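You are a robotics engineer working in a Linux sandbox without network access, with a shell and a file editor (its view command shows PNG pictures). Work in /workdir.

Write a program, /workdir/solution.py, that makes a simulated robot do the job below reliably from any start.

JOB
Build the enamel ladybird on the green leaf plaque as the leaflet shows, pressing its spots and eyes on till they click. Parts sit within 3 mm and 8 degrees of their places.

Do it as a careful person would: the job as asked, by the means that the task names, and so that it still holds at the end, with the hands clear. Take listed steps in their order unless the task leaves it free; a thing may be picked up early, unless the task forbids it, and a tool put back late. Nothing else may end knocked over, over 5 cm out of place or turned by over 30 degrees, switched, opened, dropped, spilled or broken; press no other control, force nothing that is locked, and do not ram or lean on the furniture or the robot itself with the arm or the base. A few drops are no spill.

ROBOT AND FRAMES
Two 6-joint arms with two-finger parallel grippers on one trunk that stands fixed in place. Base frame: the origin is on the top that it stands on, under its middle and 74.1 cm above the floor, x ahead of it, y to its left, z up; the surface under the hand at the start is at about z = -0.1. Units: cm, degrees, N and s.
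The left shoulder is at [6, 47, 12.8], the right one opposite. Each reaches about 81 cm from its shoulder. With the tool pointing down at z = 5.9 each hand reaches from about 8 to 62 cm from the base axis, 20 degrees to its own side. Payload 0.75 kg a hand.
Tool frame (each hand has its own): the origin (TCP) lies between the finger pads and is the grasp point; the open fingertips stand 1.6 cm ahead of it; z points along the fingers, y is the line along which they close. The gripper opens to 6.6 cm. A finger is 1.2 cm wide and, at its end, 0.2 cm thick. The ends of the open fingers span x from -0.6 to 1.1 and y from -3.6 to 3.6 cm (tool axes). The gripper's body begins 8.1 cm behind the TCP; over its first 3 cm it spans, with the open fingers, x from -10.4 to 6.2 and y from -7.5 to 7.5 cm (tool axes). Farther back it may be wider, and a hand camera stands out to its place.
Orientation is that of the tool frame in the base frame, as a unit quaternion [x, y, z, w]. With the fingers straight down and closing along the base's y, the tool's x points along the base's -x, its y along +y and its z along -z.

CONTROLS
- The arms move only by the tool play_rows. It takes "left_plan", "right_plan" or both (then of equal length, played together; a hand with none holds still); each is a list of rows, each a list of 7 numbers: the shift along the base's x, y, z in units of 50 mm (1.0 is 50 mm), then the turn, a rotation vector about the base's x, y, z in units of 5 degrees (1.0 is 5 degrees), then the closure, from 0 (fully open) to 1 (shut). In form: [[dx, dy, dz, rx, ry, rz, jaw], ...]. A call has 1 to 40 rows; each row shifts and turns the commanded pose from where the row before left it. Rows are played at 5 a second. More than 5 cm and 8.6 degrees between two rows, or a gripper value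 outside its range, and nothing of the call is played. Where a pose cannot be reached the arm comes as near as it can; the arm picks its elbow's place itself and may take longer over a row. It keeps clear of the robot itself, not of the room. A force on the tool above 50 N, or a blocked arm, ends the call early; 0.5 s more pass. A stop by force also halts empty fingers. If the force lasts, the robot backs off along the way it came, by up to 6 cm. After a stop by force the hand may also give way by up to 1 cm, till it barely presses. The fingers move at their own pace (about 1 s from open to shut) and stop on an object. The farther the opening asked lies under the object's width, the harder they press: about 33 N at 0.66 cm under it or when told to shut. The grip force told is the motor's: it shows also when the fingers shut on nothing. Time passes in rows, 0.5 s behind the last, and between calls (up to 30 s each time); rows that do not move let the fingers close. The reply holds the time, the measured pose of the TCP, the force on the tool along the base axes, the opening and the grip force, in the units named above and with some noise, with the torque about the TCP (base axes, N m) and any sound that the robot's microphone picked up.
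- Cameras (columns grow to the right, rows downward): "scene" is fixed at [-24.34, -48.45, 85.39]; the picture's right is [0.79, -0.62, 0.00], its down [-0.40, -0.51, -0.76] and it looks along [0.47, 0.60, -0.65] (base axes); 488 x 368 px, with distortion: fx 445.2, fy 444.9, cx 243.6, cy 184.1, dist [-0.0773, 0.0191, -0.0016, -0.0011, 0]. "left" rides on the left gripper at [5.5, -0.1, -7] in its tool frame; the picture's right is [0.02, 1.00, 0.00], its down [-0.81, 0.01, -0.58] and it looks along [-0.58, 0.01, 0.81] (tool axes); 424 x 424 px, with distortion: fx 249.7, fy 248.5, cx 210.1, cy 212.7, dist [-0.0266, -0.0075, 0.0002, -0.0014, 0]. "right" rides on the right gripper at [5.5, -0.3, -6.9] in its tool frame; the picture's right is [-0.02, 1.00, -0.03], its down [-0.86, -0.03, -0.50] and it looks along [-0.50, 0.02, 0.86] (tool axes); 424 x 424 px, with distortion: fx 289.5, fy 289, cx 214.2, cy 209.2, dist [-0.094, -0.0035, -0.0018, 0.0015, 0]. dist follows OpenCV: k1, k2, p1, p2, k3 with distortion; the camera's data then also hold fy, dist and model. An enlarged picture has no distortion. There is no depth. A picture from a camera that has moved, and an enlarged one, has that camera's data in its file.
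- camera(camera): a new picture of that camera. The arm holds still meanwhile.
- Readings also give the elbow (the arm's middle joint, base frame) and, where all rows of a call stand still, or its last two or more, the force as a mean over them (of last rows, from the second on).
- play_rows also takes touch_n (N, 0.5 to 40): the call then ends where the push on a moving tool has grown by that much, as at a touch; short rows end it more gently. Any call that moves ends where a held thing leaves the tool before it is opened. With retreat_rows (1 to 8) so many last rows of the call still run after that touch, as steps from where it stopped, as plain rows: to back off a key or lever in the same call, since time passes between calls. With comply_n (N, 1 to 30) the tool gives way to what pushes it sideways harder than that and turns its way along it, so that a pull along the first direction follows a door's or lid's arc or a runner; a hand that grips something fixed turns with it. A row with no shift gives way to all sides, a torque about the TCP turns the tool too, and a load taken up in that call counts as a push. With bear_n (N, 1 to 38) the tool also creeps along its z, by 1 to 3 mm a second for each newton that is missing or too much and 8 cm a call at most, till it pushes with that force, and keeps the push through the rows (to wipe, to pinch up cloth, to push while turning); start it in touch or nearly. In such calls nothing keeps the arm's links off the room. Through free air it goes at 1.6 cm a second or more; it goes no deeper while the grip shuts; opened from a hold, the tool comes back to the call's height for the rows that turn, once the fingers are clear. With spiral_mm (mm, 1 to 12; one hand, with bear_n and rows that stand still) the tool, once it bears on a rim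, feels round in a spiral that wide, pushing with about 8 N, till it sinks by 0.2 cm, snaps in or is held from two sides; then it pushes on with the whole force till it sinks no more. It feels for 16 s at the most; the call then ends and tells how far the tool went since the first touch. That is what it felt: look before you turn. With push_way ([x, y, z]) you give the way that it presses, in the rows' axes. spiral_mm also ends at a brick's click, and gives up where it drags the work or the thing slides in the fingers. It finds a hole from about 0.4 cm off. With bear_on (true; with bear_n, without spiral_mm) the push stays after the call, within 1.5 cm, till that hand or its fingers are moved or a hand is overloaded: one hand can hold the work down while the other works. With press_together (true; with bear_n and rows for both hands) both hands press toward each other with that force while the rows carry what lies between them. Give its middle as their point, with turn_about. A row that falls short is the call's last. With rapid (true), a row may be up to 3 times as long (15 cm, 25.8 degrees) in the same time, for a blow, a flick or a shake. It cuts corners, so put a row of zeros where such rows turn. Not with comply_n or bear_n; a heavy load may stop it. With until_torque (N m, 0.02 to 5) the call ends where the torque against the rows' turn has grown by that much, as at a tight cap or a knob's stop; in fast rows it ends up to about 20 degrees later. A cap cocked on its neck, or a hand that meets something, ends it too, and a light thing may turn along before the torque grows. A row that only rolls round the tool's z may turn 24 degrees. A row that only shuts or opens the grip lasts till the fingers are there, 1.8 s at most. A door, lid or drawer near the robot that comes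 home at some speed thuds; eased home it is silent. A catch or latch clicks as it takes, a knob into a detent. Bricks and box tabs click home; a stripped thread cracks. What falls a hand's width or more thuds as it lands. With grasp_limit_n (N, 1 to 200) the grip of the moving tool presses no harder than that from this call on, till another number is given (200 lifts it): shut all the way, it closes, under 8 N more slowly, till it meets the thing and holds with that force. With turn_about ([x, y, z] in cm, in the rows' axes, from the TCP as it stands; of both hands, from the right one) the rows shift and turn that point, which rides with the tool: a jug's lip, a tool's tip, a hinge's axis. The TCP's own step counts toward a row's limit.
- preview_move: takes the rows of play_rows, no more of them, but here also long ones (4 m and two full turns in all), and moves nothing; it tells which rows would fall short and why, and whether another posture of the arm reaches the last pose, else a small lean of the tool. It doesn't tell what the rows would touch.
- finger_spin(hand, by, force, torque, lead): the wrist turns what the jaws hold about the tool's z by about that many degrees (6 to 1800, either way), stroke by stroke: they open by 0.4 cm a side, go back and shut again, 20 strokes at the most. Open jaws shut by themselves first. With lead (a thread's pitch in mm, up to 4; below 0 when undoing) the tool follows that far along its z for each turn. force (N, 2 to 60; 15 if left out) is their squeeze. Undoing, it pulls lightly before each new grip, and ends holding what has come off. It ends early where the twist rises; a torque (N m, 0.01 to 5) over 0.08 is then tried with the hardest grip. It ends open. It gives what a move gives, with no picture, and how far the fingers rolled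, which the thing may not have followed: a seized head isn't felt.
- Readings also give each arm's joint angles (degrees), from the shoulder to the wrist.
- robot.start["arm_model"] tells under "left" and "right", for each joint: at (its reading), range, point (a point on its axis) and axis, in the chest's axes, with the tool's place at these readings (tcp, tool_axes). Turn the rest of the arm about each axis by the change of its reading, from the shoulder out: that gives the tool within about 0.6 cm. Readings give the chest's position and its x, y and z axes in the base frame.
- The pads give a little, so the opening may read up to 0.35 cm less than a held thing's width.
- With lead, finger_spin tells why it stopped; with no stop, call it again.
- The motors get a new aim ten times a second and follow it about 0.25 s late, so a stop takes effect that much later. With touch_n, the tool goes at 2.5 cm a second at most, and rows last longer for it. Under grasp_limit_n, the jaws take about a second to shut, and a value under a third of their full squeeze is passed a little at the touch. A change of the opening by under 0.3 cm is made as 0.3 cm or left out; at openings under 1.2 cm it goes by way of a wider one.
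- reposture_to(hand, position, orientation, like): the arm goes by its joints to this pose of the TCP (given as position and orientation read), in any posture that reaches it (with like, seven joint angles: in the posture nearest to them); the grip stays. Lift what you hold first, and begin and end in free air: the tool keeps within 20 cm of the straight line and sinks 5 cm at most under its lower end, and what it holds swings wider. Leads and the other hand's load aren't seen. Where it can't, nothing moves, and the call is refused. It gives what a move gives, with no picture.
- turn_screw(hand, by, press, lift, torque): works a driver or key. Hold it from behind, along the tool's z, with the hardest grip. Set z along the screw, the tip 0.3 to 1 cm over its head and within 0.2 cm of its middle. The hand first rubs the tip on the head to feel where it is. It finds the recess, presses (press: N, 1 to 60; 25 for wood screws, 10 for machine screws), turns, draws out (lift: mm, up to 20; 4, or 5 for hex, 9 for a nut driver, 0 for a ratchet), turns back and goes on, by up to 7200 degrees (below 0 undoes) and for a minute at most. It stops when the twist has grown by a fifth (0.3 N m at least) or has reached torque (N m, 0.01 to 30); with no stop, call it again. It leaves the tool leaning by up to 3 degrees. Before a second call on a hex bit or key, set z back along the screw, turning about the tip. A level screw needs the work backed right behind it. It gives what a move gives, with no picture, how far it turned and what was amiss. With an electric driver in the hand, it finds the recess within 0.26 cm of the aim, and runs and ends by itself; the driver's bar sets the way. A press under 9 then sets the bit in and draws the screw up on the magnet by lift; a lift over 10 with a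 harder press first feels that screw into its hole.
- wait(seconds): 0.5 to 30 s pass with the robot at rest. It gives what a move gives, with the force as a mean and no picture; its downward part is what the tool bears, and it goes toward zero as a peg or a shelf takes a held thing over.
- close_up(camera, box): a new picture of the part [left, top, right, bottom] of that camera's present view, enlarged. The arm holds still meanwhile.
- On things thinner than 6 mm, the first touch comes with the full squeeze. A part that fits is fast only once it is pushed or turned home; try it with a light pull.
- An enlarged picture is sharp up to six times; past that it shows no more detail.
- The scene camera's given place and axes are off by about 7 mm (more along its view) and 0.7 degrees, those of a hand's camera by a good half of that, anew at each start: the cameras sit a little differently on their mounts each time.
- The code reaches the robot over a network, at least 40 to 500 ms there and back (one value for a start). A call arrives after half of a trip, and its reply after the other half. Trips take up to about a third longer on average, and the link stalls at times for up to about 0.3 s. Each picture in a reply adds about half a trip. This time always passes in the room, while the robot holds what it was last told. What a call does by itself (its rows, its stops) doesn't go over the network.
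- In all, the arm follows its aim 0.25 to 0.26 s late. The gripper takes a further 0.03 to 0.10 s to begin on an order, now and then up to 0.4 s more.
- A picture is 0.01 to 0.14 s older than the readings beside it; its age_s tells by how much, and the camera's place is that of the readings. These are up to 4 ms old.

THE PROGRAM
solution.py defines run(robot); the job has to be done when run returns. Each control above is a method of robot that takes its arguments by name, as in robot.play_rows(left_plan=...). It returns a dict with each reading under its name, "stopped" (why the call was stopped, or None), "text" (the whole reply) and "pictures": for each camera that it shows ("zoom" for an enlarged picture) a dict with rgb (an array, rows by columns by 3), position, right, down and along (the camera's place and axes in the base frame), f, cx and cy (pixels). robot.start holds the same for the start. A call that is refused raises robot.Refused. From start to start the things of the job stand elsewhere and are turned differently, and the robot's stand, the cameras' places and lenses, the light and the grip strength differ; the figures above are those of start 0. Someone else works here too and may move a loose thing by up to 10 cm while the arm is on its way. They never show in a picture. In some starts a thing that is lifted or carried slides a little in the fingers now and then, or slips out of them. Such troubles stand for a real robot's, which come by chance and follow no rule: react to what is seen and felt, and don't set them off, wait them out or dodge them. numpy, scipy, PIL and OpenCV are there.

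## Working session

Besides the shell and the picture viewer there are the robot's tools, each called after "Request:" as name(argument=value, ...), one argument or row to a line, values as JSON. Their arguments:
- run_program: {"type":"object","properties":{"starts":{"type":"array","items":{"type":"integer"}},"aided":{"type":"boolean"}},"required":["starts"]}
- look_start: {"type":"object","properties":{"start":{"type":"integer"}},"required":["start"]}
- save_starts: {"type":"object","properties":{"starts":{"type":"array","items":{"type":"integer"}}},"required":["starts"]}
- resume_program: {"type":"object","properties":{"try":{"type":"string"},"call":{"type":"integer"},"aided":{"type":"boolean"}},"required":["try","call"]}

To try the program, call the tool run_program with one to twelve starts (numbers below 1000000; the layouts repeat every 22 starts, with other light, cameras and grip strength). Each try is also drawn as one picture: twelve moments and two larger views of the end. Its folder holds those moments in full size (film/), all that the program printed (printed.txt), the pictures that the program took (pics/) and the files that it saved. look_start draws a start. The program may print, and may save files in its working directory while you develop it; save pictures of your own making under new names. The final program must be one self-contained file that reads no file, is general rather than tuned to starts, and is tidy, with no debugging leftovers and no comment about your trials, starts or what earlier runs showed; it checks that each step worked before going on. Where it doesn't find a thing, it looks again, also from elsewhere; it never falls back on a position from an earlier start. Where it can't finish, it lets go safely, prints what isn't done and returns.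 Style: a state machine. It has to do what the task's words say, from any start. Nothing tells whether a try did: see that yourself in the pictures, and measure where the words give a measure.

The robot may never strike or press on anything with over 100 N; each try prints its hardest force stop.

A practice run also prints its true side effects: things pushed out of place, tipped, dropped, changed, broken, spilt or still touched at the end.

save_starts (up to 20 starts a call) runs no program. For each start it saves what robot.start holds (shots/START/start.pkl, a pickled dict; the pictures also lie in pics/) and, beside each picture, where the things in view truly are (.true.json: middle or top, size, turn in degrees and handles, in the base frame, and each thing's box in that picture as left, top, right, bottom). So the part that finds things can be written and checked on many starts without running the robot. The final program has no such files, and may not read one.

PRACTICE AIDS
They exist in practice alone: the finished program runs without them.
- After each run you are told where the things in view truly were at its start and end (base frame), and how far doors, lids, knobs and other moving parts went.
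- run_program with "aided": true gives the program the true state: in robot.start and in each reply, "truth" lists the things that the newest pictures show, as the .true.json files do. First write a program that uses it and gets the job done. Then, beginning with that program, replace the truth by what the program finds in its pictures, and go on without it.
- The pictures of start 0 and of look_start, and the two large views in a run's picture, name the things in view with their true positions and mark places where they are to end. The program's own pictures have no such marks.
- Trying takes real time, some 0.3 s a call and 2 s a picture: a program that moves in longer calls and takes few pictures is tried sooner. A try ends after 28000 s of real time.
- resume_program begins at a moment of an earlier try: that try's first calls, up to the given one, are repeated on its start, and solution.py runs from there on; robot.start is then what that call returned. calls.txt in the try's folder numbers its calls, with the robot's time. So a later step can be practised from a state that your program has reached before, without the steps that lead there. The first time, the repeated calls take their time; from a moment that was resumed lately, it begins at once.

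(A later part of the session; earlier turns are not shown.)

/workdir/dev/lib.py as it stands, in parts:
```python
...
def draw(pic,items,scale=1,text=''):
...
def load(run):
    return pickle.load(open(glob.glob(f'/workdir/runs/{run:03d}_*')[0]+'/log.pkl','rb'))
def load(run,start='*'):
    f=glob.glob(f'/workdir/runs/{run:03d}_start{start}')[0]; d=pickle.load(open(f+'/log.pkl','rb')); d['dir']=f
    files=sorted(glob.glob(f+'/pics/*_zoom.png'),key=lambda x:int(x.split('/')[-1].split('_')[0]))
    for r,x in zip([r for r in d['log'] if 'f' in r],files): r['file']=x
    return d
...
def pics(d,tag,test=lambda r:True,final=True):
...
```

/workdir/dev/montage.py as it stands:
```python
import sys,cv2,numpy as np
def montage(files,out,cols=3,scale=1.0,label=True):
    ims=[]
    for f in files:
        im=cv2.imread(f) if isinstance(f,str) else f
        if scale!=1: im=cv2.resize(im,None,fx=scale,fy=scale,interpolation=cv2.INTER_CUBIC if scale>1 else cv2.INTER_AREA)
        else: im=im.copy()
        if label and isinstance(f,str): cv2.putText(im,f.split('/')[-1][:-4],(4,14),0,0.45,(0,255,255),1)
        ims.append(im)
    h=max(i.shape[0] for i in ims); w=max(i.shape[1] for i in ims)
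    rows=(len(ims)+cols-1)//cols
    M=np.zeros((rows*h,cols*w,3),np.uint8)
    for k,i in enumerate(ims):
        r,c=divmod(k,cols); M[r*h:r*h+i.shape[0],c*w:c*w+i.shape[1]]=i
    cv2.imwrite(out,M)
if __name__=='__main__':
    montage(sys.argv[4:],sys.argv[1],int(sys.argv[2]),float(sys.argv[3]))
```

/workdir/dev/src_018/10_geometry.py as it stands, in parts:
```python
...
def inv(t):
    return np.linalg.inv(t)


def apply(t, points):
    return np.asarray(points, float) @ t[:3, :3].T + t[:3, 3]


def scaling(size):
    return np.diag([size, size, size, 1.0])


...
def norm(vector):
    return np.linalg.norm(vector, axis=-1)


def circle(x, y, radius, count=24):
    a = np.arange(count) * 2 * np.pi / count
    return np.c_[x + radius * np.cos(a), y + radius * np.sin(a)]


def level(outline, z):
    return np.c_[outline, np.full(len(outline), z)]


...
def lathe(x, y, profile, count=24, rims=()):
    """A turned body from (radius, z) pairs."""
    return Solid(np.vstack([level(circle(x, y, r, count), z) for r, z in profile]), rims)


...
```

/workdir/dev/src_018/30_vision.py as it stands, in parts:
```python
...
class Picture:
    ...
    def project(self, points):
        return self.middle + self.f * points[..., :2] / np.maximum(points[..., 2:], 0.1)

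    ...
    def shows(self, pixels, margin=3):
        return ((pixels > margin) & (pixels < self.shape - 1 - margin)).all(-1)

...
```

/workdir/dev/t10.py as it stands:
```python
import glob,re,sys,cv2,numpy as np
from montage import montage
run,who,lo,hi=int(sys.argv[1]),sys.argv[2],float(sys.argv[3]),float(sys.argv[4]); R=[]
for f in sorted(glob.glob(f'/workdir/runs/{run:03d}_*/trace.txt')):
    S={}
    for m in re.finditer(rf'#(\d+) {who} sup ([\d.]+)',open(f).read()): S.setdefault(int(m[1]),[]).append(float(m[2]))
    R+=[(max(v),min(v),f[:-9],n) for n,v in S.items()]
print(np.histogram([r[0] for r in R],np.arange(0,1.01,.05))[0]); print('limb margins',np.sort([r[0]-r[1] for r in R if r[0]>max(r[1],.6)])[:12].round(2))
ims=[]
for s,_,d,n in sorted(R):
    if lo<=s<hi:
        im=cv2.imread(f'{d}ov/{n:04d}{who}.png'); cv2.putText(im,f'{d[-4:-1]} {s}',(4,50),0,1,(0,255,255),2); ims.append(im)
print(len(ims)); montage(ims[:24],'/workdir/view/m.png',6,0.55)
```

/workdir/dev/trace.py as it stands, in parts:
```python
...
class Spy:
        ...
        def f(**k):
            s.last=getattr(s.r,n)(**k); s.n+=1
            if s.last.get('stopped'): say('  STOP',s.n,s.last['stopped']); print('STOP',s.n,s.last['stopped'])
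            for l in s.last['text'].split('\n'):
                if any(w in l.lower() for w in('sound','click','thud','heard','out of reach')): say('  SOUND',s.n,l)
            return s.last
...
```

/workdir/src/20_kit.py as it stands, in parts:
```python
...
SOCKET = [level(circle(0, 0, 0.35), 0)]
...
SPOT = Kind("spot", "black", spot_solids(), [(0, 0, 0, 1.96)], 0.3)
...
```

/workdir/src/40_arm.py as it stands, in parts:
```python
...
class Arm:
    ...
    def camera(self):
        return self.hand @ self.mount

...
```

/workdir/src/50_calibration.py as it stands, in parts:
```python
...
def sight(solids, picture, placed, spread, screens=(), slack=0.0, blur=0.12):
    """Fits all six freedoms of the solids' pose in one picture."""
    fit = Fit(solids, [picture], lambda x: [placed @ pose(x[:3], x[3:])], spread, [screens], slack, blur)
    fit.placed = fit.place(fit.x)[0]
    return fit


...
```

View /workdir/view/m.png

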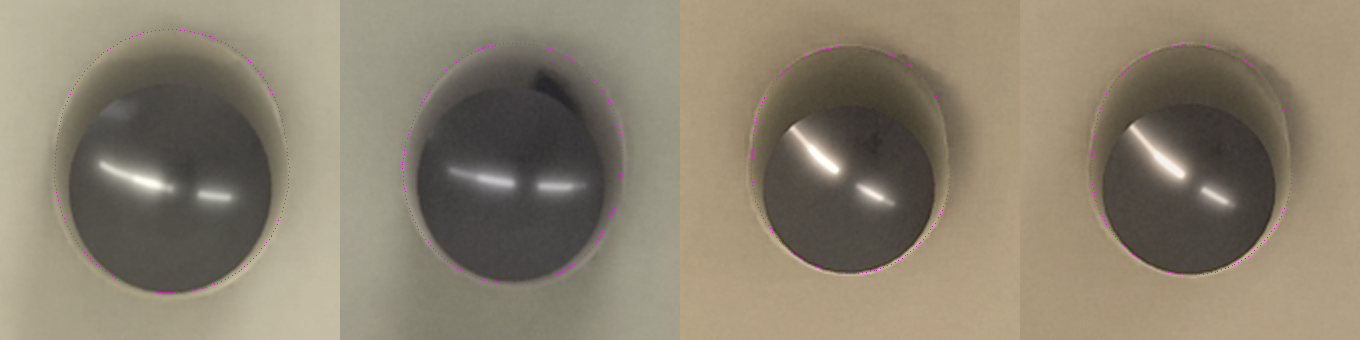

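```bash
cd /workdir/dev && cat > t9.py <<'E'
from lib import *
def spot(r,z): return [lathe(0, 0, [(0.98, 0), (0.98, 0.8), (0.9, 1.08), (r,z),(0.8, 1.24), (0.35, 1.39)], 32, SOCKET+[level(circle(0,0,r+.01,32),z)])]
V=[SPOT.solids,spot(.85,1.17),spot(.88,1.12),spot(.82,1.22)]
R=collections.defaultdict(list)
for st in (109,118,122,123,119,125):
    d=load(21,st); L=[r for r in d['log'] if r['state']=='pick'][0]; S=[w for k,w,s in L['loose'] if k=='spot']
    for p in pics(d,'view',lambda r:r['state']=='survey'):
        for w in S:
            u=p.project(apply(inv(p.camera)@w,(0,0,.7)))
            if p.shows(u,40) and u[1]<300:
                o=p.camera[:3,3]-w[:3,3]; a=np.degrees(np.arctan2(norm(o[:2]),o[2]))
                R['far' if p.f<900 else 'near',int(min(a,29)//10)].append([sight(s,p,inv(p.camera)@w@scaling(L['size']),(1,1,.03,.01,.01,.01),[p.fingers],.4,.2).support for s in V])
    for p in pics(d,'_sight_loose',lambda r:r['kind']=='spot')[:9]:
        R['loose',0].append([sight(s,p,inv(p.camera)@p.rec['pose']@scaling(L['size']),(1,1,.03,.01,.01,.01),[p.fingers],.6,.15).support for s in V])
for k in sorted(R): print(k,len(R[k]),np.mean(R[k],0),np.percentile(R[k],5,axis=0))
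E
python3 t9.py
```

```text
('far', 0) 13 [0.857 0.859 0.864 0.81 ] [0.575 0.723 0.772 0.689]
('far', 1) 11 [0.827 0.78  0.801 0.769] [0.561 0.614 0.669 0.585]
('far', 2) 6 [1.    0.932 0.897 0.924] [1.    0.899 0.846 0.878]
('loose', 0) 45 [0.821 0.779 0.682 0.844] [0.721 0.659 0.623 0.694]
('near', 1) 14 [0.738 0.69  0.641 0.743] [0.499 0.553 0.487 0.574]
('near', 2) 24 [0.845 0.747 0.722 0.868] [0.742 0.699 0.632 0.791]
```

```bash
cd /workdir/dev && sed -i 's/montage(ims\[:24\].*/montage(ims[:32],"\/workdir\/view\/m.png",8,0.4)/' t10.py && python3 t10.py 21 scan 0.575 0.76 | tail -1
```

```text
32
```

View /workdir/view/m.png

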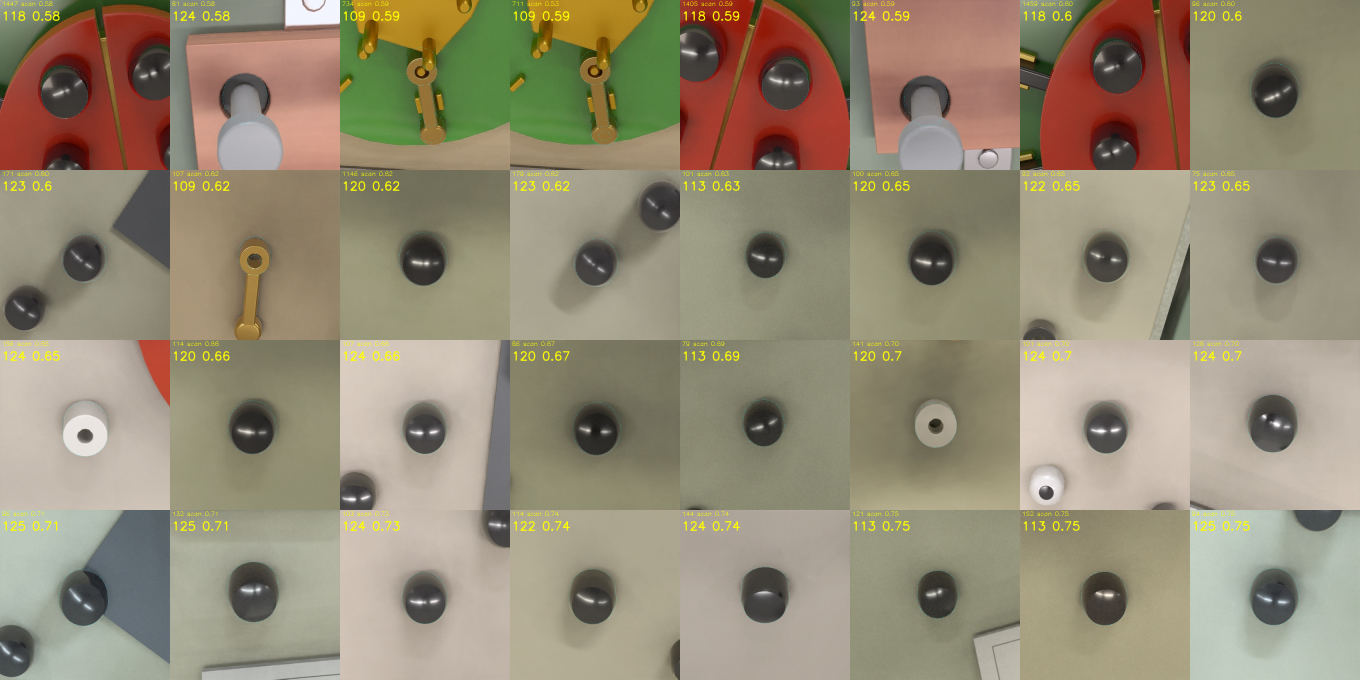

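```bash
cd /workdir/dev && cat > t9.py <<'E'
from lib import *
def spot(r,z,h,top=76): return [lathe(0,0,[(r,0)]+[(r*np.cos(a),z+h*np.sin(a)) for a in np.radians(np.arange(0,top,15))],32,SOCKET)]
def prof(*p): return [lathe(0,0,p,32,SOCKET)]
V=[SPOT.solids,spot(.99,.9,.5),spot(.99,.8,.6),spot(.99,1.0,.4),spot(1,.85,.55),prof((.99,0),(.99,.85),(.9,1.1),(.7,1.28),(.35,1.39)),prof((.99,0),(.99,.7),(.85,1.15),(.55,1.35))]
R=collections.defaultdict(list); ims=[]
for st in (109,118,122,123,119,125):
    d=load(21,st); L=[r for r in d['log'] if r['state']=='pick'][0]; S=[w for k,w,s in L['loose'] if k=='spot']
    for p in pics(d,'view',lambda r:r['state']=='survey' and r['f']>900):
        for w in S:
            u=p.project(apply(inv(p.camera)@w,(0,0,.7)))
            if p.shows(u,40) and u[1]<300:
                o=p.camera[:3,3]-w[:3,3]; a=np.degrees(np.arctan2(norm(o[:2]),o[2]))
                R['near',int(min(a,29)//10)].append([sight(s,p,inv(p.camera)@w@scaling(L['size']),(1,1,.03,.01,.01,.01),[p.fingers],.4,.2).support for s in V])
    for k,p in enumerate(pics(d,'_sight_loose',lambda r:r['kind']=='spot')[:9]):
        F=[sight(s,p,inv(p.camera)@p.rec['pose']@scaling(L['size']),(1,1,.03,.01,.01,.01),[p.fingers],.6,.15) for s in V]
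        R['loose',0].append([f.support for f in F])
        if k==2 and st in(109,119): p.rgb=(255*(p.rgb/255.)**.7).astype(np.uint8); ims+=[draw(p,[(V[i],F[i].placed)],1.5)[130:-130,130:-130] for i in (0,1)]
for k in sorted(R): print(k,len(R[k]),np.mean(R[k],0),np.percentile(R[k],5,axis=0))
montage(ims,'/workdir/view/m.png',4)
E
python3 t9.py
```

```text
('loose', 0) 45 [0.821 0.806 0.758 0.744 0.793 0.825 0.843] [0.721 0.635 0.64  0.618 0.581 0.653 0.744]
('near', 1) 14 [0.738 0.708 0.73  0.685 0.727 0.731 0.744] [0.499 0.536 0.566 0.552 0.576 0.577 0.59 ]
('near', 2) 24 [0.845 0.71  0.759 0.653 0.703 0.791 0.844] [0.742 0.478 0.613 0.554 0.515 0.652 0.767]
```

View /workdir/view/m.png

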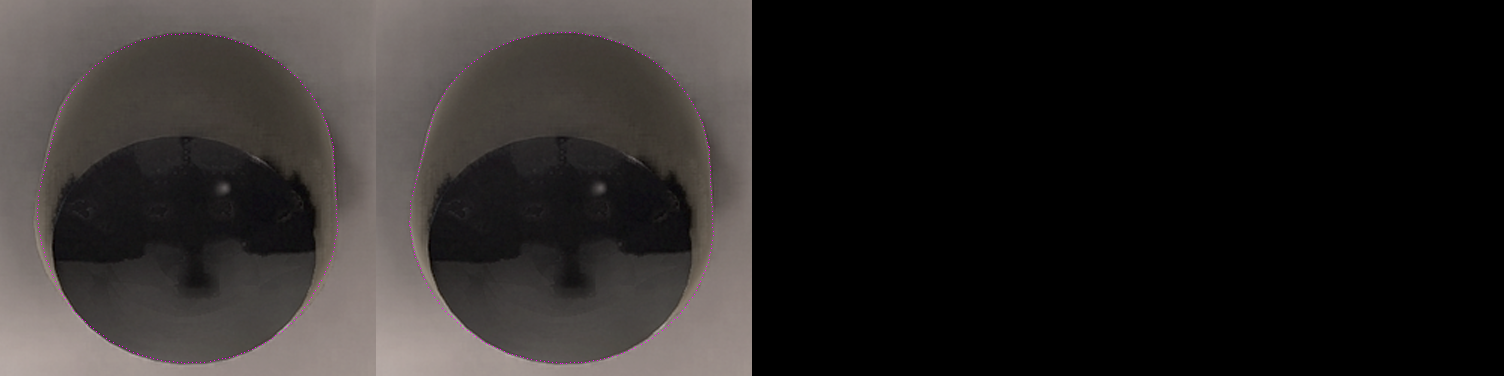

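```bash
cd /workdir && p(){ echo "== $1 $2"; grep -B$3 -A$4 "$2" runs/021_start$1/trace.txt | grep -v " scan sup\|^   2 \[" | cut -c1-200; }; p 109 "relocate (5" 8 0; p 120 "relocate (1[45]" 7 0; p 120 "find_fallen (17" 6 2; p 125 "903.*find_fallen" 12 3; p 126 "relocate (17" 6 0
```

```text
== 109 relocate (5
[426] 485s choose (5, 'leg')
   left [60.34 33.06 -0.13] yaw -171 grip 180 tilt 38 at [0.12 0.   0.52] skew 0 open 2.1 [21.06 15.83]
[426] 485s pick (5, 'leg')
  #431 _sight_loose sup 0.94/198 x [ 0.02  0.04  0.03 -0.02]
  #434 _sight_loose sup 0.94/226 x [-0.03 -0.02  0.05  0.08]
  lower gate 1.00: 7@198 2@161 20@117 8@114 2@100 7@83 24@94 9@79 7@78 11@63 12@51 22@23 16@1 turned [ 0.18  0.65 -0.16] stretch 42
  #447 _sight_loose sup 0.95/234 x [ 0.02  0.02  0.01 -0.06]
  jaws 0.00 -> 0.0 [-0.02 -0.06  0.01 -0.12 -0.07 -0.12]
[448] 510s relocate (5, 'leg')
--
[455] 521s choose (5, 'leg')
   left [60.96 33.25 -0.13] yaw 8 grip -0 tilt 38 at [0.12 0.   0.52] skew 0 open 2.8 [12.17 13.06]
[455] 521s pick (5, 'leg')
  #459 _sight_loose sup 0.90/219 x [-0.03 -0.05 -0.   -0.31]
  #462 _sight_loose sup 0.87/278 x [-0.12 -0.03  0.03  0.23]
  lower gate 1.00: 16@211 5@170 5@139 14@96 15@87 11@80 24@84 12@52 9@52 8@43 3@33 7@21 7@5 11@9 15@12 20@6 17@-24 turned [0.27 1.14 0.03] stretch 43
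  #479 _sight_loose sup 0.79/310 x [ 0.15  0.06 -0.01  0.  ]
  jaws 0.00 -> 0.0 [-0.08  0.   -0.07  0.07  0.29 -0.08]
[480] 541s relocate (5, 'leg')
--
  lower gate 1.00: 11@207 22@145 31@80 14@54 13@43 16@37 1@25 14@32 6@19 16@-2 turned [ 0.14  0.21 -0.02] stretch 45
  #505 _sight_loose sup 0.73/334 x [ 0.    0.01 -0.01 -0.07]
  jaws 0.00 -> 1.23 [ 0.01  0.03 -0.01  0.01  0.09  0.17]
[508] 566s lay_aside (5, 'leg')
[523] 586s choose (5, 'leg')
   left [13.78 11.   -0.15] yaw -30 grip 0 tilt 0 at [1.63 0.   0.32] skew 0 open 2.1 None
[523] 586s pick (5, 'leg')
  #527 _sight_loose sup 0.50/199 x [0.15 0.06 0.01 4.43]
[526] 588s relocate (5, 'leg')
== 120 relocate (1[45]
[1122] 1263s choose (14, 'spot')
   left [16.06 -0.32 -0.33] yaw 0 grip 0 tilt 0 at [0.  0.  0.3] skew 0 open 3.3 None
[1122] 1263s pick (14, 'spot')
  #1127 _sight_loose sup 0.79/96 x [ 0.08 -0.15  0.  ]
  #1130 _sight_loose sup 0.69/127 x [ 0.07  0.01 -0.  ]
  lower gate 1.00: 24@193 21@146 9@123 8@89 17@78 3@62 7@39 7@19 15@-26 turned [ 0.5   0.11 -0.06] stretch 49
  #1139 _sight_loose sup 0.50/135 x [-0.06 -0.    0.01]
[1138] 1277s relocate (14, 'spot')
--
  #1232 _sight_plaque sup 0.72/626 x [-0.03 -0.01  0.05  0.14]
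  #1233 check sup 0.83/135 x [ 0.02  0.01  0.01  0.21 -1.39  1.12]
[1232] 1459s tick_off (14, 'spot')
[1232] 1459s choose (15, 'spot')
   right [ 25.81 -23.46  -0.33] yaw 0 grip 0 tilt 0 at [0.  0.  0.3] skew 0 open 3.3 [22.  0.]
[1232] 1460s pick (15, 'spot')
  #1237 _sight_loose sup 0.46/96 x [0.07 0.03 0.  ]
[1236] 1466s relocate (15, 'spot')
== 120 find_fallen (17
  #1483 _sight_loose sup 1.00/146 x [-0.    0.   -0.07  0.45]
  #1486 _sight_loose sup 0.94/199 x [ 0.04  0.01 -0.04 -0.29]
  lower gate 1.00: 9@192 10@148 9@118 10@93 2@70 7@47 9@32 10@16 19@5 3@2 turned [-0.35  0.09  0.83] stretch 38
  #1497 _sight_loose sup 0.92/222 x [ 0.   -0.03  0.    0.05]
  jaws 0.00 -> 1.79 [-0.06  0.02 -0.    0.04 -0.05 -0.34]
[1500] 1890s lay_aside (17, 'spot')
[1516] 1907s find_fallen (17, 'spot')
  #1527 fallen 0.79 0.67 [22.23 -0.   -0.  ] tilt 88 truth [] 0s
[1532] 1940s choose (17, 'spot')
   right [22.23 -0.   -0.  ] yaw 135 grip -171 tilt 50 at [0.15 0.03 0.37] skew 0 open 3.3 [26.12 -0.  ]
[1532] 1942s pick (17, 'spot')
  #1536 _sight_loose sup 0.46/99 x [ 0.34 -0.22 -0.01  0.73]
[1535] 1945s relocate (17, 'spot')
[1538] 1949s find_fallen (17, 'spot')
  #1548 fallen 0.79 0.61 [22.25 -0.   -0.04] tilt 89 truth [] 0s
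[1553] 1979s choose (17, 'spot')
== 125 903.*find_fallen
  #877 fitted sup 0.99/172 x [-0.   -0.03  0.03  0.08 -0.03  0.2 ]
  #877 fitted sup 0.99/172 x [-0.01 -0.03  0.03  0.28  0.01  0.23]
  #878 _sight_plaque sup 0.80/64 x [ 0.04  0.   -0.   -0.04]
  #881 fitted sup 0.99/173 x [ 0.01 -0.03  0.03  0.02 -0.06  0.23]
  #881 fitted sup 1.00/172 x [-0.   -0.03  0.03  0.   -0.11  0.22]
  #882 _sight_plaque sup 0.80/169 x [-0.04  0.    0.   -0.07]
  lower gate 0.89: 13@161 14@117 16@93 5@97 6@88 2@88 16@85 2@88 7@76 7@76 3@64 3@52 2@36 9@34 4@14 2@-1 turned [0.05 0.   0.01] stretch 50
[897] 947s release (9, 'right wing case')
  jaws 6.58 -> 6.6 [-0.02  0.01 -0.02  0.2   0.13 -0.01]
[900] 953s check (9, 'right wing case')
  #903 _sight_plaque sup 0.89/597 x [0.01 0.   0.05 0.04]
  #904 check sup 0.78/185 x [-0.06  0.01  0.08 -0.54  3.44 -0.36]
[903] 954s find_fallen (9, 'right wing case')
  #909 fallen 0.89 0.92 [32.16  7.62  2.38] tilt 0 truth [] 1s
[913] 971s tick_off (9, 'right wing case')
[913] 971s choose (10, 'collar')
== 126 relocate (17
  #1160 check sup 0.84/148 x [-0.02  0.02  0.11 -0.92 -2.28  0.48]
[1159] 1351s tick_off (16, 'spot')
[1159] 1351s choose (17, 'spot')
   right [51.42 -9.32  0.11] yaw 30 grip 30 tilt 24 at [0.09 0.05 0.43] skew 0 open 3.5 [15.9  0. ]
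[1159] 1352s pick (17, 'spot')
  #1164 _sight_loose sup 0.25/97 x [-0.58  0.01 -0.  ]
[1163] 1357s relocate (17, 'spot')
```

```bash
cd /workdir && wc -l src/*.py && cat src/10_geometry.py src/20_kit.py
```

```text
  188 src/10_geometry.py
  117 src/20_kit.py
  178 src/30_vision.py
  359 src/40_arm.py
  157 src/50_calibration.py
  179 src/60_finding.py
   65 src/65_boards.py
  259 src/70_bench.py
  445 src/80_job.py
 1947 total
import collections
import copy
import itertools
import re

import cv2
import numpy as np
from scipy.spatial import ConvexHull
from scipy.spatial.transform import Rotation


# ---------------------------------------------------------------- poses (cm, degrees)

def rot(vector):
    """Rotation matrix of a rotation vector."""
    return cv2.Rodrigues(np.radians(np.asarray(vector, float)))[0]


def rotvec(matrix):
    axis = (matrix - matrix.T)[[2, 0, 1], [1, 2, 0]] / 2
    sine = np.sqrt(axis @ axis)
    if sine < 1e-3 and np.trace(matrix) < 0:
        return Rotation.from_matrix(matrix).as_rotvec(degrees=True)
    return axis * np.degrees(np.arctan2(sine, (np.trace(matrix) - 1) / 2)) / (sine + 1e-15)


def pose(position=(0, 0, 0), turn=(0, 0, 0)):
    """4 x 4 transform; turn is a rotation vector or a matrix."""
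    t = np.eye(4)
    t[:3, :3] = turn if np.ndim(turn) == 2 else rot(turn)
    t[:3, 3] = position
    return t


def flat(x, y, z, yaw):
    return pose((x, y, z), (0, 0, yaw))


def inv(t):
    return np.linalg.inv(t)


def apply(t, points):
    return np.asarray(points, float) @ t[:3, :3].T + t[:3, 3]


def scaling(size):
    return np.diag([size, size, size, 1.0])


def yaw_of(t):
    return np.degrees(np.arctan2(t[1, 0] - t[0, 1], t[0, 0] + t[1, 1]))


def tilt_of(t):
    return np.degrees(np.arccos(np.clip(t[2, 2], -1, 1)))


def wrap(angle):
    return (angle + 180) % 360 - 180


def norm(vector):
    return np.linalg.norm(vector, axis=-1)


def circle(x, y, radius, count=24):
    a = np.arange(count) * 2 * np.pi / count
    return np.c_[x + radius * np.cos(a), y + radius * np.sin(a)]


def level(outline, z):
    return np.c_[outline, np.full(len(outline), z)]


# ---------------------------------------------------------------- solids

class Solid:
    """A convex body, with the rims of its holes or marks as closed lines."""

    def __init__(self, points, rims=()):
        self.points = np.vstack([points, *rims])
        hull = ConvexHull(points)
        self.planes = np.unique(hull.equations.round(5), axis=0)
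        self.centre = (points.max(0) + points.min(0)) / 2
        self.radius = norm(points - self.centre).max()
        ends, faces = [], []
        for i, others in enumerate(hull.neighbors):
            for k, j in enumerate(others):
                if i < j and hull.equations[i, :3] @ hull.equations[j, :3] < 0.99999:
                    ends.append(np.delete(hull.simplices[i], k))
                    faces.append(hull.equations[[i, j]])
        sharp = [a[:3] @ b[:3] < 0.45 for a, b in faces]
        first = len(points)
        for rim in rims:
            face = self.planes[np.argmax(self.planes @ np.append(rim.mean(0), 1))]
            for k in range(len(rim)):
                ends.append((first + k, first + (k + 1) % len(rim)))
                faces.append((face, face))
                sharp.append(True)
            first += len(rim)
        self.ends, self.faces, self.sharp = np.array(ends), np.array(faces), np.array(sharp)

    def at(self, t):
        """A copy that is moved, and perhaps scaled."""
        other, size = copy.copy(self), norm(t[:3, 0])
        other.points, other.centre, other.radius = apply(t, self.points), apply(t, self.centre), size * self.radius
        other.planes, other.faces = size * self.planes @ inv(t), size * self.faces @ inv(t)
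        return other

    def edges(self, eye):
        """Index pairs of the outline and the sharp edges that face the eye."""
        facing = (self.faces @ np.append(eye, 1) > 0).sum(1)
        return self.ends[(facing == 1) | ((facing == 2) & self.sharp)]

    def hides(self, points, eye, margin):
        """Which of the points this body, grown by the margin, hides from the eye."""
        rays = eye - points
        off = norm(np.cross(self.centre - points, rays)) / norm(rays)
        near = np.flatnonzero(off < self.radius + 2 * abs(margin))
        height = points[near] @ self.planes[:, :3].T + self.planes[:, 3] - margin
        slope = rays[near] @ self.planes[:, :3].T + 1e-12
        cut = -height / slope
        enter = np.where(slope < 0, cut, 0).max(1, initial=0)
        leave = np.where(slope > 0, cut, 1).min(1, initial=1)
        hidden = np.zeros(len(points), bool)
        hidden[near] = enter < leave
        return hidden

    def distance(self, points):
        """About how far the points lie outside the body."""
        return (points @ self.planes[:, :3].T + self.planes[:, 3]).max(1)


def clearance(solids, points, enough=5.0):
    """About how far the points stay from all the solids."""
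    least = enough
    middle = points.mean(0)
    radius = norm(points - middle).max()
    for solid in solids:
        if norm(solid.centre - middle) - solid.radius - radius < least:
            least = min(least, solid.distance(points).min())
    return least


def inset(outline, by):
    """A convex outline moved inward."""
    along = np.roll(outline, -1, 0) - outline
    normal = along[:, ::-1] * [-1, 1] / norm(along)[:, None]
    normal *= np.sign(normal[0] @ (outline.mean(0) - outline[0]))
    before = np.roll(normal, 1, 0)
    return outline + by * (normal + before) / (1 + (normal * before).sum(1))[:, None]


def prism(outline, low, high, bevel=0.0, rims=()):
    outline = np.asarray(outline, float)
    layers = [level(outline, low), level(outline, high - bevel)]
    if bevel:
        layers.append(level(inset(outline, bevel), high))
    return Solid(np.vstack(layers), rims)


def lathe(x, y, profile, count=24, rims=()):
    """A turned body from (radius, z) pairs."""
    return Solid(np.vstack([level(circle(x, y, r, count), z) for r, z in profile]), rims)


def box(x0, x1, y0, y1):
    return np.array([(x0, y0), (x1, y0), (x1, y1), (x0, y1)], float)


def mirrored(half):
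    return np.vstack([half, np.multiply(half, [1, -1])[::-1]])


def footprint(solids, spacing=0.3):
    """Points along the outline of the solids as seen from above, and their outward normals."""
    hulls = [ConvexHull(solid.points[:, :2]) for solid in solids]
    points, normals = [], []
    for hull in hulls:
        corners = hull.points[np.append(hull.vertices, hull.vertices[0])]
        way = np.append(0, np.cumsum(norm(np.diff(corners, axis=0))))
        for mark in np.linspace(0, way[-1], int(way[-1] / spacing), endpoint=False):
            point = np.array([np.interp(mark, way, corners[:, 0]), np.interp(mark, way, corners[:, 1]), 1])
            if all((other.equations @ point).max() > -0.01 for other in hulls):
                points.append(point[:2])
                normals.append(hull.equations[np.argmax(hull.equations @ point), :2])
    return np.array(points), np.array(normals)

# ---------------------------------------------------------------- the kit at its nominal size
# Plaque frame: origin on the table under its middle, x toward the ladybird's head.

LEAF_TOP, BODY_TOP, PIN_TOP = 0.9, 2.0, 3.7
SHELL_TOP = BODY_TOP + 1.1
LEG_PINS = [(0.4, 4.0, 62), (-2.6, 4.4, 90), (-5.8, 3.6, 120)]
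FEELER_PIN = (7.05, 1.4, 28)
WING_PINS = [(-0.4, 1.9), (-3.9, 2.4), (-7.2, 1.65)]
COLLAR_PIN, HEAD_PIN = (3.05, 2.0), (5.5, 1.3)
SOCKET = [level(circle(0, 0, 0.35), 0)]


def plaque_solids():
    def pin(x, y, low, high):
        return lathe(x, y, [(0.295, low), (0.295, high - 0.17), (0.182, high)], 16,
                     [level(circle(x, y, 0.182, 16), high)])

    a = np.radians(np.arange(0, 360, 10))
    leaf = np.c_[12.95 * np.cos(a), 11.15 * np.sin(a) * (1 - 0.1 * np.cos(a))]
    body = mirrored([(5.976, 1.783), (3.783, 2.686), (-4.05, 3.053), (-8.179, 1.742)])
    solids = [prism(leaf, 0.24, LEAF_TOP, 0.02), prism(body, LEAF_TOP, 1.97)]
    for side in (1, -1):
        for x, y, heading in LEG_PINS + [FEELER_PIN]:
            solids.append(pin(x, side * y, LEAF_TOP, 1.88))
            for edge in (1, -1):
                guide = level(box(1.83, 2.77, 0.437 * edge, 0.702 * edge), 0)
                guide = apply(flat(x, side * y, 0, side * heading), guide)
                solids.append(prism(guide[:, :2], LEAF_TOP, 1.3))
        solids += [pin(x, side * y, 1.97, PIN_TOP) for x, y in WING_PINS + [HEAD_PIN]]
        solids.append(pin(COLLAR_PIN[0], side * COLLAR_PIN[1], 1.97, 3.0))
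    return solids


def plate(outline, holes, thickness):
    return prism(outline, 0, thickness, rims=[level(circle(x, y, 0.352), thickness) for x, y in holes])


def limb_solids(length, foot):
    """Ring about the origin, shaft along x, round foot."""
    return [plate(circle(0, 0, 0.74, 32), [(0, 0)], 0.99),
            prism(box(0.65, length - foot + 0.1, -0.33, 0.33), 0, 0.94),
            lathe(length, 0, [(foot, 0), (foot, 0.75), (foot - 0.06, 0.9), (foot - 0.2, 0.99)], 32)]


def wing_solids(side):
    a = np.linspace(np.arccos(4.38 / 6.79), np.pi - 0.017, 28)
    outline = np.vstack([(1.97, 0.095), np.c_[6.79 * np.cos(a) - 2.41, 5.57 * np.sin(a)]])
    return [plate(outline * [1, side], [(x, side * y) for x, y in WING_PINS], 1.11)]


def collar_solids():
    outline = mirrored([(2.14, 4.18), (3.24, 3.7), (4.04, 2.87)])
    return [plate(outline, mirrored([COLLAR_PIN]), 1.06)]


def head_solids():
    a = np.radians(np.linspace(-90, 90, 25))
    return [plate(np.c_[4.21 + 3.79 * np.cos(a), 2.8 * np.sin(a)], mirrored([HEAD_PIN]), 1.09)]


def spot_solids():
    return [lathe(0, 0, [(0.98, 0), (0.98, 0.8), (0.9, 1.08), (0.8, 1.24), (0.35, 1.39)], 32, SOCKET)]


def eye_solids():
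    dome = [(0.792 * np.cos(a), 0.847 + 0.45 * np.sin(a)) for a in np.radians(np.arange(0, 65, 16))]
    return [lathe(0, 0, [(0.792, 0)] + dome, 32, SOCKET), prism(circle(0, 0, 0.34), 1.0, 1.275)]


class Kind:
    """A kind of part. pinches are where the pads can close on it (x, y, yaw, width), the best first."""

    def __init__(self, name, colour, solids, pinches, tip_height, holes=((0, 0),)):
        self.name, self.colour, self.solids = name, colour, solids
        self.pinches, self.tip_height, self.holes = pinches, tip_height, level(holes, 0)
        self.points = np.vstack([solid.points for solid in solids])
        self.height = self.points[:, 2].max()
        self.round, self.limb = name in ("spot", "eye"), name in ("leg", "feeler")
        self.rim, self.normals = footprint(solids)
        self.middle = np.append((self.rim.max(0) + self.rim.min(0)) / 2, self.height / 2)
        self.radius = norm(self.points - self.middle).max()


class Seat:
    """A part's place on the plaque, and how far its pins stand above that."""

    def __init__(self, kind, place, pin_top):
        self.kind, self.pose, self.pin = kind, flat(*place), pin_top - place[2]
        self.solids = [solid.at(self.pose) for solid in kind.solids]


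PLAQUE = plaque_solids()
LEG = Kind("leg", "black", limb_solids(4.82, 0.58),
           [(1.7, 0, 0, 0.7), (2.5, 0, 0, 0.7), (3.4, 0, 0, 0.7), (0, 0, 0, 1.48), (4.82, 0, 0, 1.16)], 0.33)
FEELER = Kind("feeler", "gold", limb_solids(4.08, 0.71),
              [(1.7, 0, 0, 0.7), (2.6, 0, 0, 0.7), (0, 0, 0, 1.48), (4.08, 0, 0, 1.42)], 0.33)
LEFT_WING = Kind("left wing case", "red", wing_solids(1), [(x, 2.83, 0, 5.5) for x in (-2.41, -1.4, -3.4)], 0.42,
                 mirrored(WING_PINS)[:3])
RIGHT_WING = Kind("right wing case", "red", wing_solids(-1), [(x, -2.83, 0, 5.5) for x in (-2.41, -1.4, -3.4)], 0.42,
                  mirrored(WING_PINS)[3:])
COLLAR = Kind("collar", "white", collar_solids(), [(3.09, y, 90, 1.9) for y in (0, 1.1, -1.1, 2.2, -2.2)], 0.55,
              mirrored([COLLAR_PIN]))
HEAD = Kind("head", "black", head_solids(), [(6.1, y, 90, 3.77) for y in (0, 0.5, -0.5)], 0.4, mirrored([HEAD_PIN]))
SPOT = Kind("spot", "black", spot_solids(), [(0, 0, 0, 1.96)], 0.3)
EYE = Kind("eye", "white", eye_solids(), [(0, 0, 0, 1.58)], 0.3)
KINDS = [LEFT_WING, RIGHT_WING, COLLAR, HEAD, LEG, FEELER, SPOT, EYE]

# The leaflet's steps, in their order.
STEPS = [
    [Seat(LEG, (x, side * y, LEAF_TOP, side * way), 1.88) for side in (1, -1) for x, y, way in LEG_PINS],
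    [Seat(FEELER, (x, side * y, LEAF_TOP, side * way), 1.88) for side in (1, -1) for x, y, way in [FEELER_PIN]],
    [Seat(kind, (0, 0, BODY_TOP, 0), PIN_TOP) for kind in (LEFT_WING, RIGHT_WING)],
    [Seat(COLLAR, (0, 0, BODY_TOP, 0), 3.0), Seat(HEAD, (0, 0, BODY_TOP, 0), PIN_TOP)],
    [Seat(SPOT, (x, y, SHELL_TOP, 0), PIN_TOP) for x, y in mirrored(WING_PINS)],
    [Seat(EYE, (x, y, SHELL_TOP, 0), PIN_TOP) for x, y in mirrored([HEAD_PIN])],
]
```

```bash
cd /workdir && cat src/30_vision.py
```

```text
# ---------------------------------------------------------------- fitting solids to pictures

class Picture:
    """An undistorted picture; points are given in its camera's frame."""

    def __init__(self, data):
        self.rgb = np.asarray(data["rgb"])
        self.f = float(data["f"])
        self.middle = np.array([data["cx"], data["cy"]], float) - 0.5
        self.shape = np.array(self.rgb.shape[1::-1])
        axes = np.column_stack([data["right"], data["down"], data["along"]])
        self.told = pose(data["position"], Rotation.from_matrix(axes).as_matrix())
        self.tone = cv2.GaussianBlur(np.sqrt(self.rgb.astype(np.float32) + 40) * 22, (0, 0), 0.7)

    def project(self, points):
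        return self.middle + self.f * points[..., :2] / np.maximum(points[..., 2:], 0.1)

    def ray(self, pixels):
        xy = (np.asarray(pixels, float) - self.middle) / self.f
        return np.concatenate([xy, np.ones_like(xy[..., :1])], -1)

    def shows(self, pixels, margin=3):
        return ((pixels > margin) & (pixels < self.shape - 1 - margin)).all(-1)

    def sample(self, pixels, image=None):
        image = self.tone if image is None else image
        return cv2.remap(image, pixels.astype(np.float32), None, cv2.INTER_LINEAR,
                         borderMode=cv2.BORDER_REPLICATE)

    def edges_near(self, pixels, normals, reach):
        """Offsets and strengths of the colour steps along each normal."""
        steps = np.arange(-reach - 2, reach + 3)
        line = pixels[:, None] + steps[:, None] * normals[:, None]
        side = (normals[:, ::-1] * [1, -1])[:, None]
        strips = [self.sample(line + k * side) for k in (-2, -1, 0, 1, 2)]
        mean = sum(strips) / 5
        across = norm(mean[:, 2:] - mean[:, :-2])
        along = norm(strips[4] - strips[0])[:, 2:-2] / 2
        left, peak, right = across[:, :-2], across[:, 1:-1], across[:, 2:]
        found = (peak > left) & (peak >= right) & (peak > 1.3 * along)
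        shift = 0.5 * (right - left) / np.maximum(2 * peak - left - right, 1e-3)
        strength = np.where(found, np.maximum(peak - EDGE_NOISE, 0), 0)
        return steps[2:-2] + np.clip(shift, -0.5, 0.5), strength


EDGE_NOISE = 2.5


def outline_samples(solids, placed, picture, screens=(), spacing=5.0):
    """Points on the visible edges of the solids (their frame), and the edges' ways.

    placed takes the solids into the camera's frame; screens are (solids, placed,
    margin) of other things that may stand in the way.
    """
    eye = inv(placed)[:3, 3]
    ends = np.vstack([solid.points[solid.edges(eye)] for solid in solids])
    seen = apply(placed, ends)
    pixels = picture.project(seen)
    length = np.minimum(norm(pixels[:, 1] - pixels[:, 0]), 1500) * (seen[..., 2].min(1) > 1)
    length *= (pixels.max(1) > 0).all(1) & (pixels.min(1) < picture.shape).all(1)
    total = np.cumsum(length)
    marks = np.arange(spacing / 2, total[-1], spacing)
    edge = np.searchsorted(total, marks)
    ways = ends[edge, 0] - ends[edge, 1]
    points = ends[edge, 1] + ways * ((total[edge] - marks) / length[edge])[:, None]
    keep = picture.shows(picture.project(apply(placed, points)))
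    points, ways = points[keep], ways[keep]
    for bodies, where, margin in [(solids, placed, -0.004), *screens]:
        back = inv(where)
        local = apply(back @ placed, points)
        keep = ~np.any([body.hides(local, back[:3, 3], margin) for body in bodies], 0)
        points, ways = points[keep], ways[keep]
    return points, ways / norm(ways)[:, None]


def outline_pixels(points, ways, placed, picture):
    pixels = picture.project(apply(placed, points))
    along = picture.project(apply(placed, points + 0.01 * ways)) - pixels
    return pixels, along[:, ::-1] * [1, -1] / (norm(along)[:, None] + 1e-9)


def best_shift(picture, pixels, normals, reach):
    """The shift in the picture, within reach, that lays an outline best on its edges."""
    shrink = max(1.0, reach / 24)
    tone = cv2.resize(picture.tone, None, fx=1 / shrink, fy=1 / shrink, interpolation=cv2.INTER_AREA)
    gx, gy = cv2.Sobel(tone, -1, 1, 0) / 4, cv2.Sobel(tone, -1, 0, 1) / 4
    whole = (gx * gx + gy * gy).sum(2) + 1e-6
    r = int(np.ceil(reach / shrink))
    cells = np.round((pixels + 0.5) / shrink - 0.5).astype(int).clip(0, np.array(whole.shape[::-1]) - 1)
    bins = np.round(np.arctan2(normals[:, 1], normals[:, 0]) / np.pi * 12).astype(int) % 12
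    score = np.zeros((2 * r + 1, 2 * r + 1))
    for k in np.unique(bins):
        part = ((gx * np.cos(k * np.pi / 12) + gy * np.sin(k * np.pi / 12)) ** 2).sum(2)
        answer = (part / whole) ** 4 * part / (part + 100)
        answer = np.pad(cv2.GaussianBlur(answer, (0, 0), 1.0), r)
        for u, v in cells[bins == k]:
            score += answer[v:v + 2 * r + 1, u:u + 2 * r + 1]
    grid = np.mgrid[-r:r + 1, -r:r + 1]
    score *= 1 - 0.15 * (grid ** 2).sum(0) / r ** 2
    v, u = np.unravel_index(score.argmax(), score.shape)
    return np.array([u - r, v - r]) * shrink


class Fit:
    """Moves solids till their edges lie on those of one or more pictures.

    place(x) gives, for each picture, the solids' transform into its camera's frame.
    x starts at zero and is expected within spread. slack is how far off (cm) the
    solids may be at first. support tells what share of their edges was found.
    """

    def __init__(self, solids, pictures, place, spread, screens=None, slack=0.0, blur=0.12):
        self.solids, self.pictures, self.place = solids, pictures, place
        self.screens = screens or [()] * len(pictures)
        self.spread = np.asarray(spread, float)
        self.x = np.zeros(len(self.spread))
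        self.information = np.diag(self.spread ** -2)
        self.support, self.count = 0.0, 0
        if slack:
            self._slide(slack)
        for width in (blur, blur / 2.5, 0):
            self._settle(width)

    def _samples(self):
        """For each picture: it, the outline's pixels, normals, pixels per cm and Jacobian."""
        steps = self.spread * 1e-3
        nudged = [self.place(self.x + step) for step in np.diag(steps)]
        for k, (picture, placed) in enumerate(zip(self.pictures, self.place(self.x))):
            points, ways = outline_samples(self.solids, placed, picture, self.screens[k])
            if len(points) < 60:
                points, ways = outline_samples(self.solids, placed, picture, self.screens[k], 2.0)
            if len(points) < 6:
                continue
            pixels, normals = outline_pixels(points, ways, placed, picture)
            moved = [picture.project(apply(other[k], points)) - pixels for other in nudged]
            zoom = picture.f / np.median(apply(placed, points)[:, 2])
            yield picture, pixels, normals, zoom, np.stack(moved, -1) / steps

    def _solve(self, rows, values, weights):
        prior = self.spread ** -2
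        self.information = (rows.T * weights) @ rows + np.diag(prior)
        return np.linalg.solve(self.information, (rows.T * weights) @ values - prior * self.x)

    def _slide(self, slack):
        for picture, pixels, normals, zoom, jacobian in self._samples():
            shift = best_shift(picture, pixels, normals, slack * zoom)
            rows = jacobian.reshape(-1, len(self.x))
            self.x = self.x + self._solve(rows, np.tile(shift, len(pixels)), 4 / len(pixels))
            return

    def _settle(self, width):
        found = []
        for picture, pixels, normals, zoom, jacobian in self._samples():
            sigma = max(width * zoom, 1.2)
            offsets, strength = picture.edges_near(pixels, normals, int(2.5 * sigma + 2))
            found.append((np.einsum("nk,nkp->np", normals, jacobian), offsets,
                          strength / (strength + 12), sigma))
        if not found:
            self.support, self.count = 0.0, 0
            return
        rows = np.vstack([item[0] for item in found])
        step = np.zeros(len(self.x))
        for narrow in (1, 1, 0.85, 0.7, 0.6, 0.5, 0.5, 0.5):
            values, weights, hits = [], [], []
            for own, offsets, trust, sigma in found:
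                sigma = max(sigma * narrow, 0.8)
                miss = offsets - (own @ step)[:, None]
                pull = trust * np.exp(-0.5 * (miss / sigma) ** 2)
                total = pull.sum(1)
                values.append((pull * offsets).sum(1) / (total + 1e-9))
                weights.append(total / (total + 0.25) / sigma ** 2 * 0.3)
                hits.append(((trust > 0.1) & (abs(miss) < 1.5)).any(1))
            step = self._solve(rows, np.concatenate(values), np.concatenate(weights))
        self.x = self.x + step
        self.count = len(rows)
        self.support = np.concatenate(hits).mean()
```

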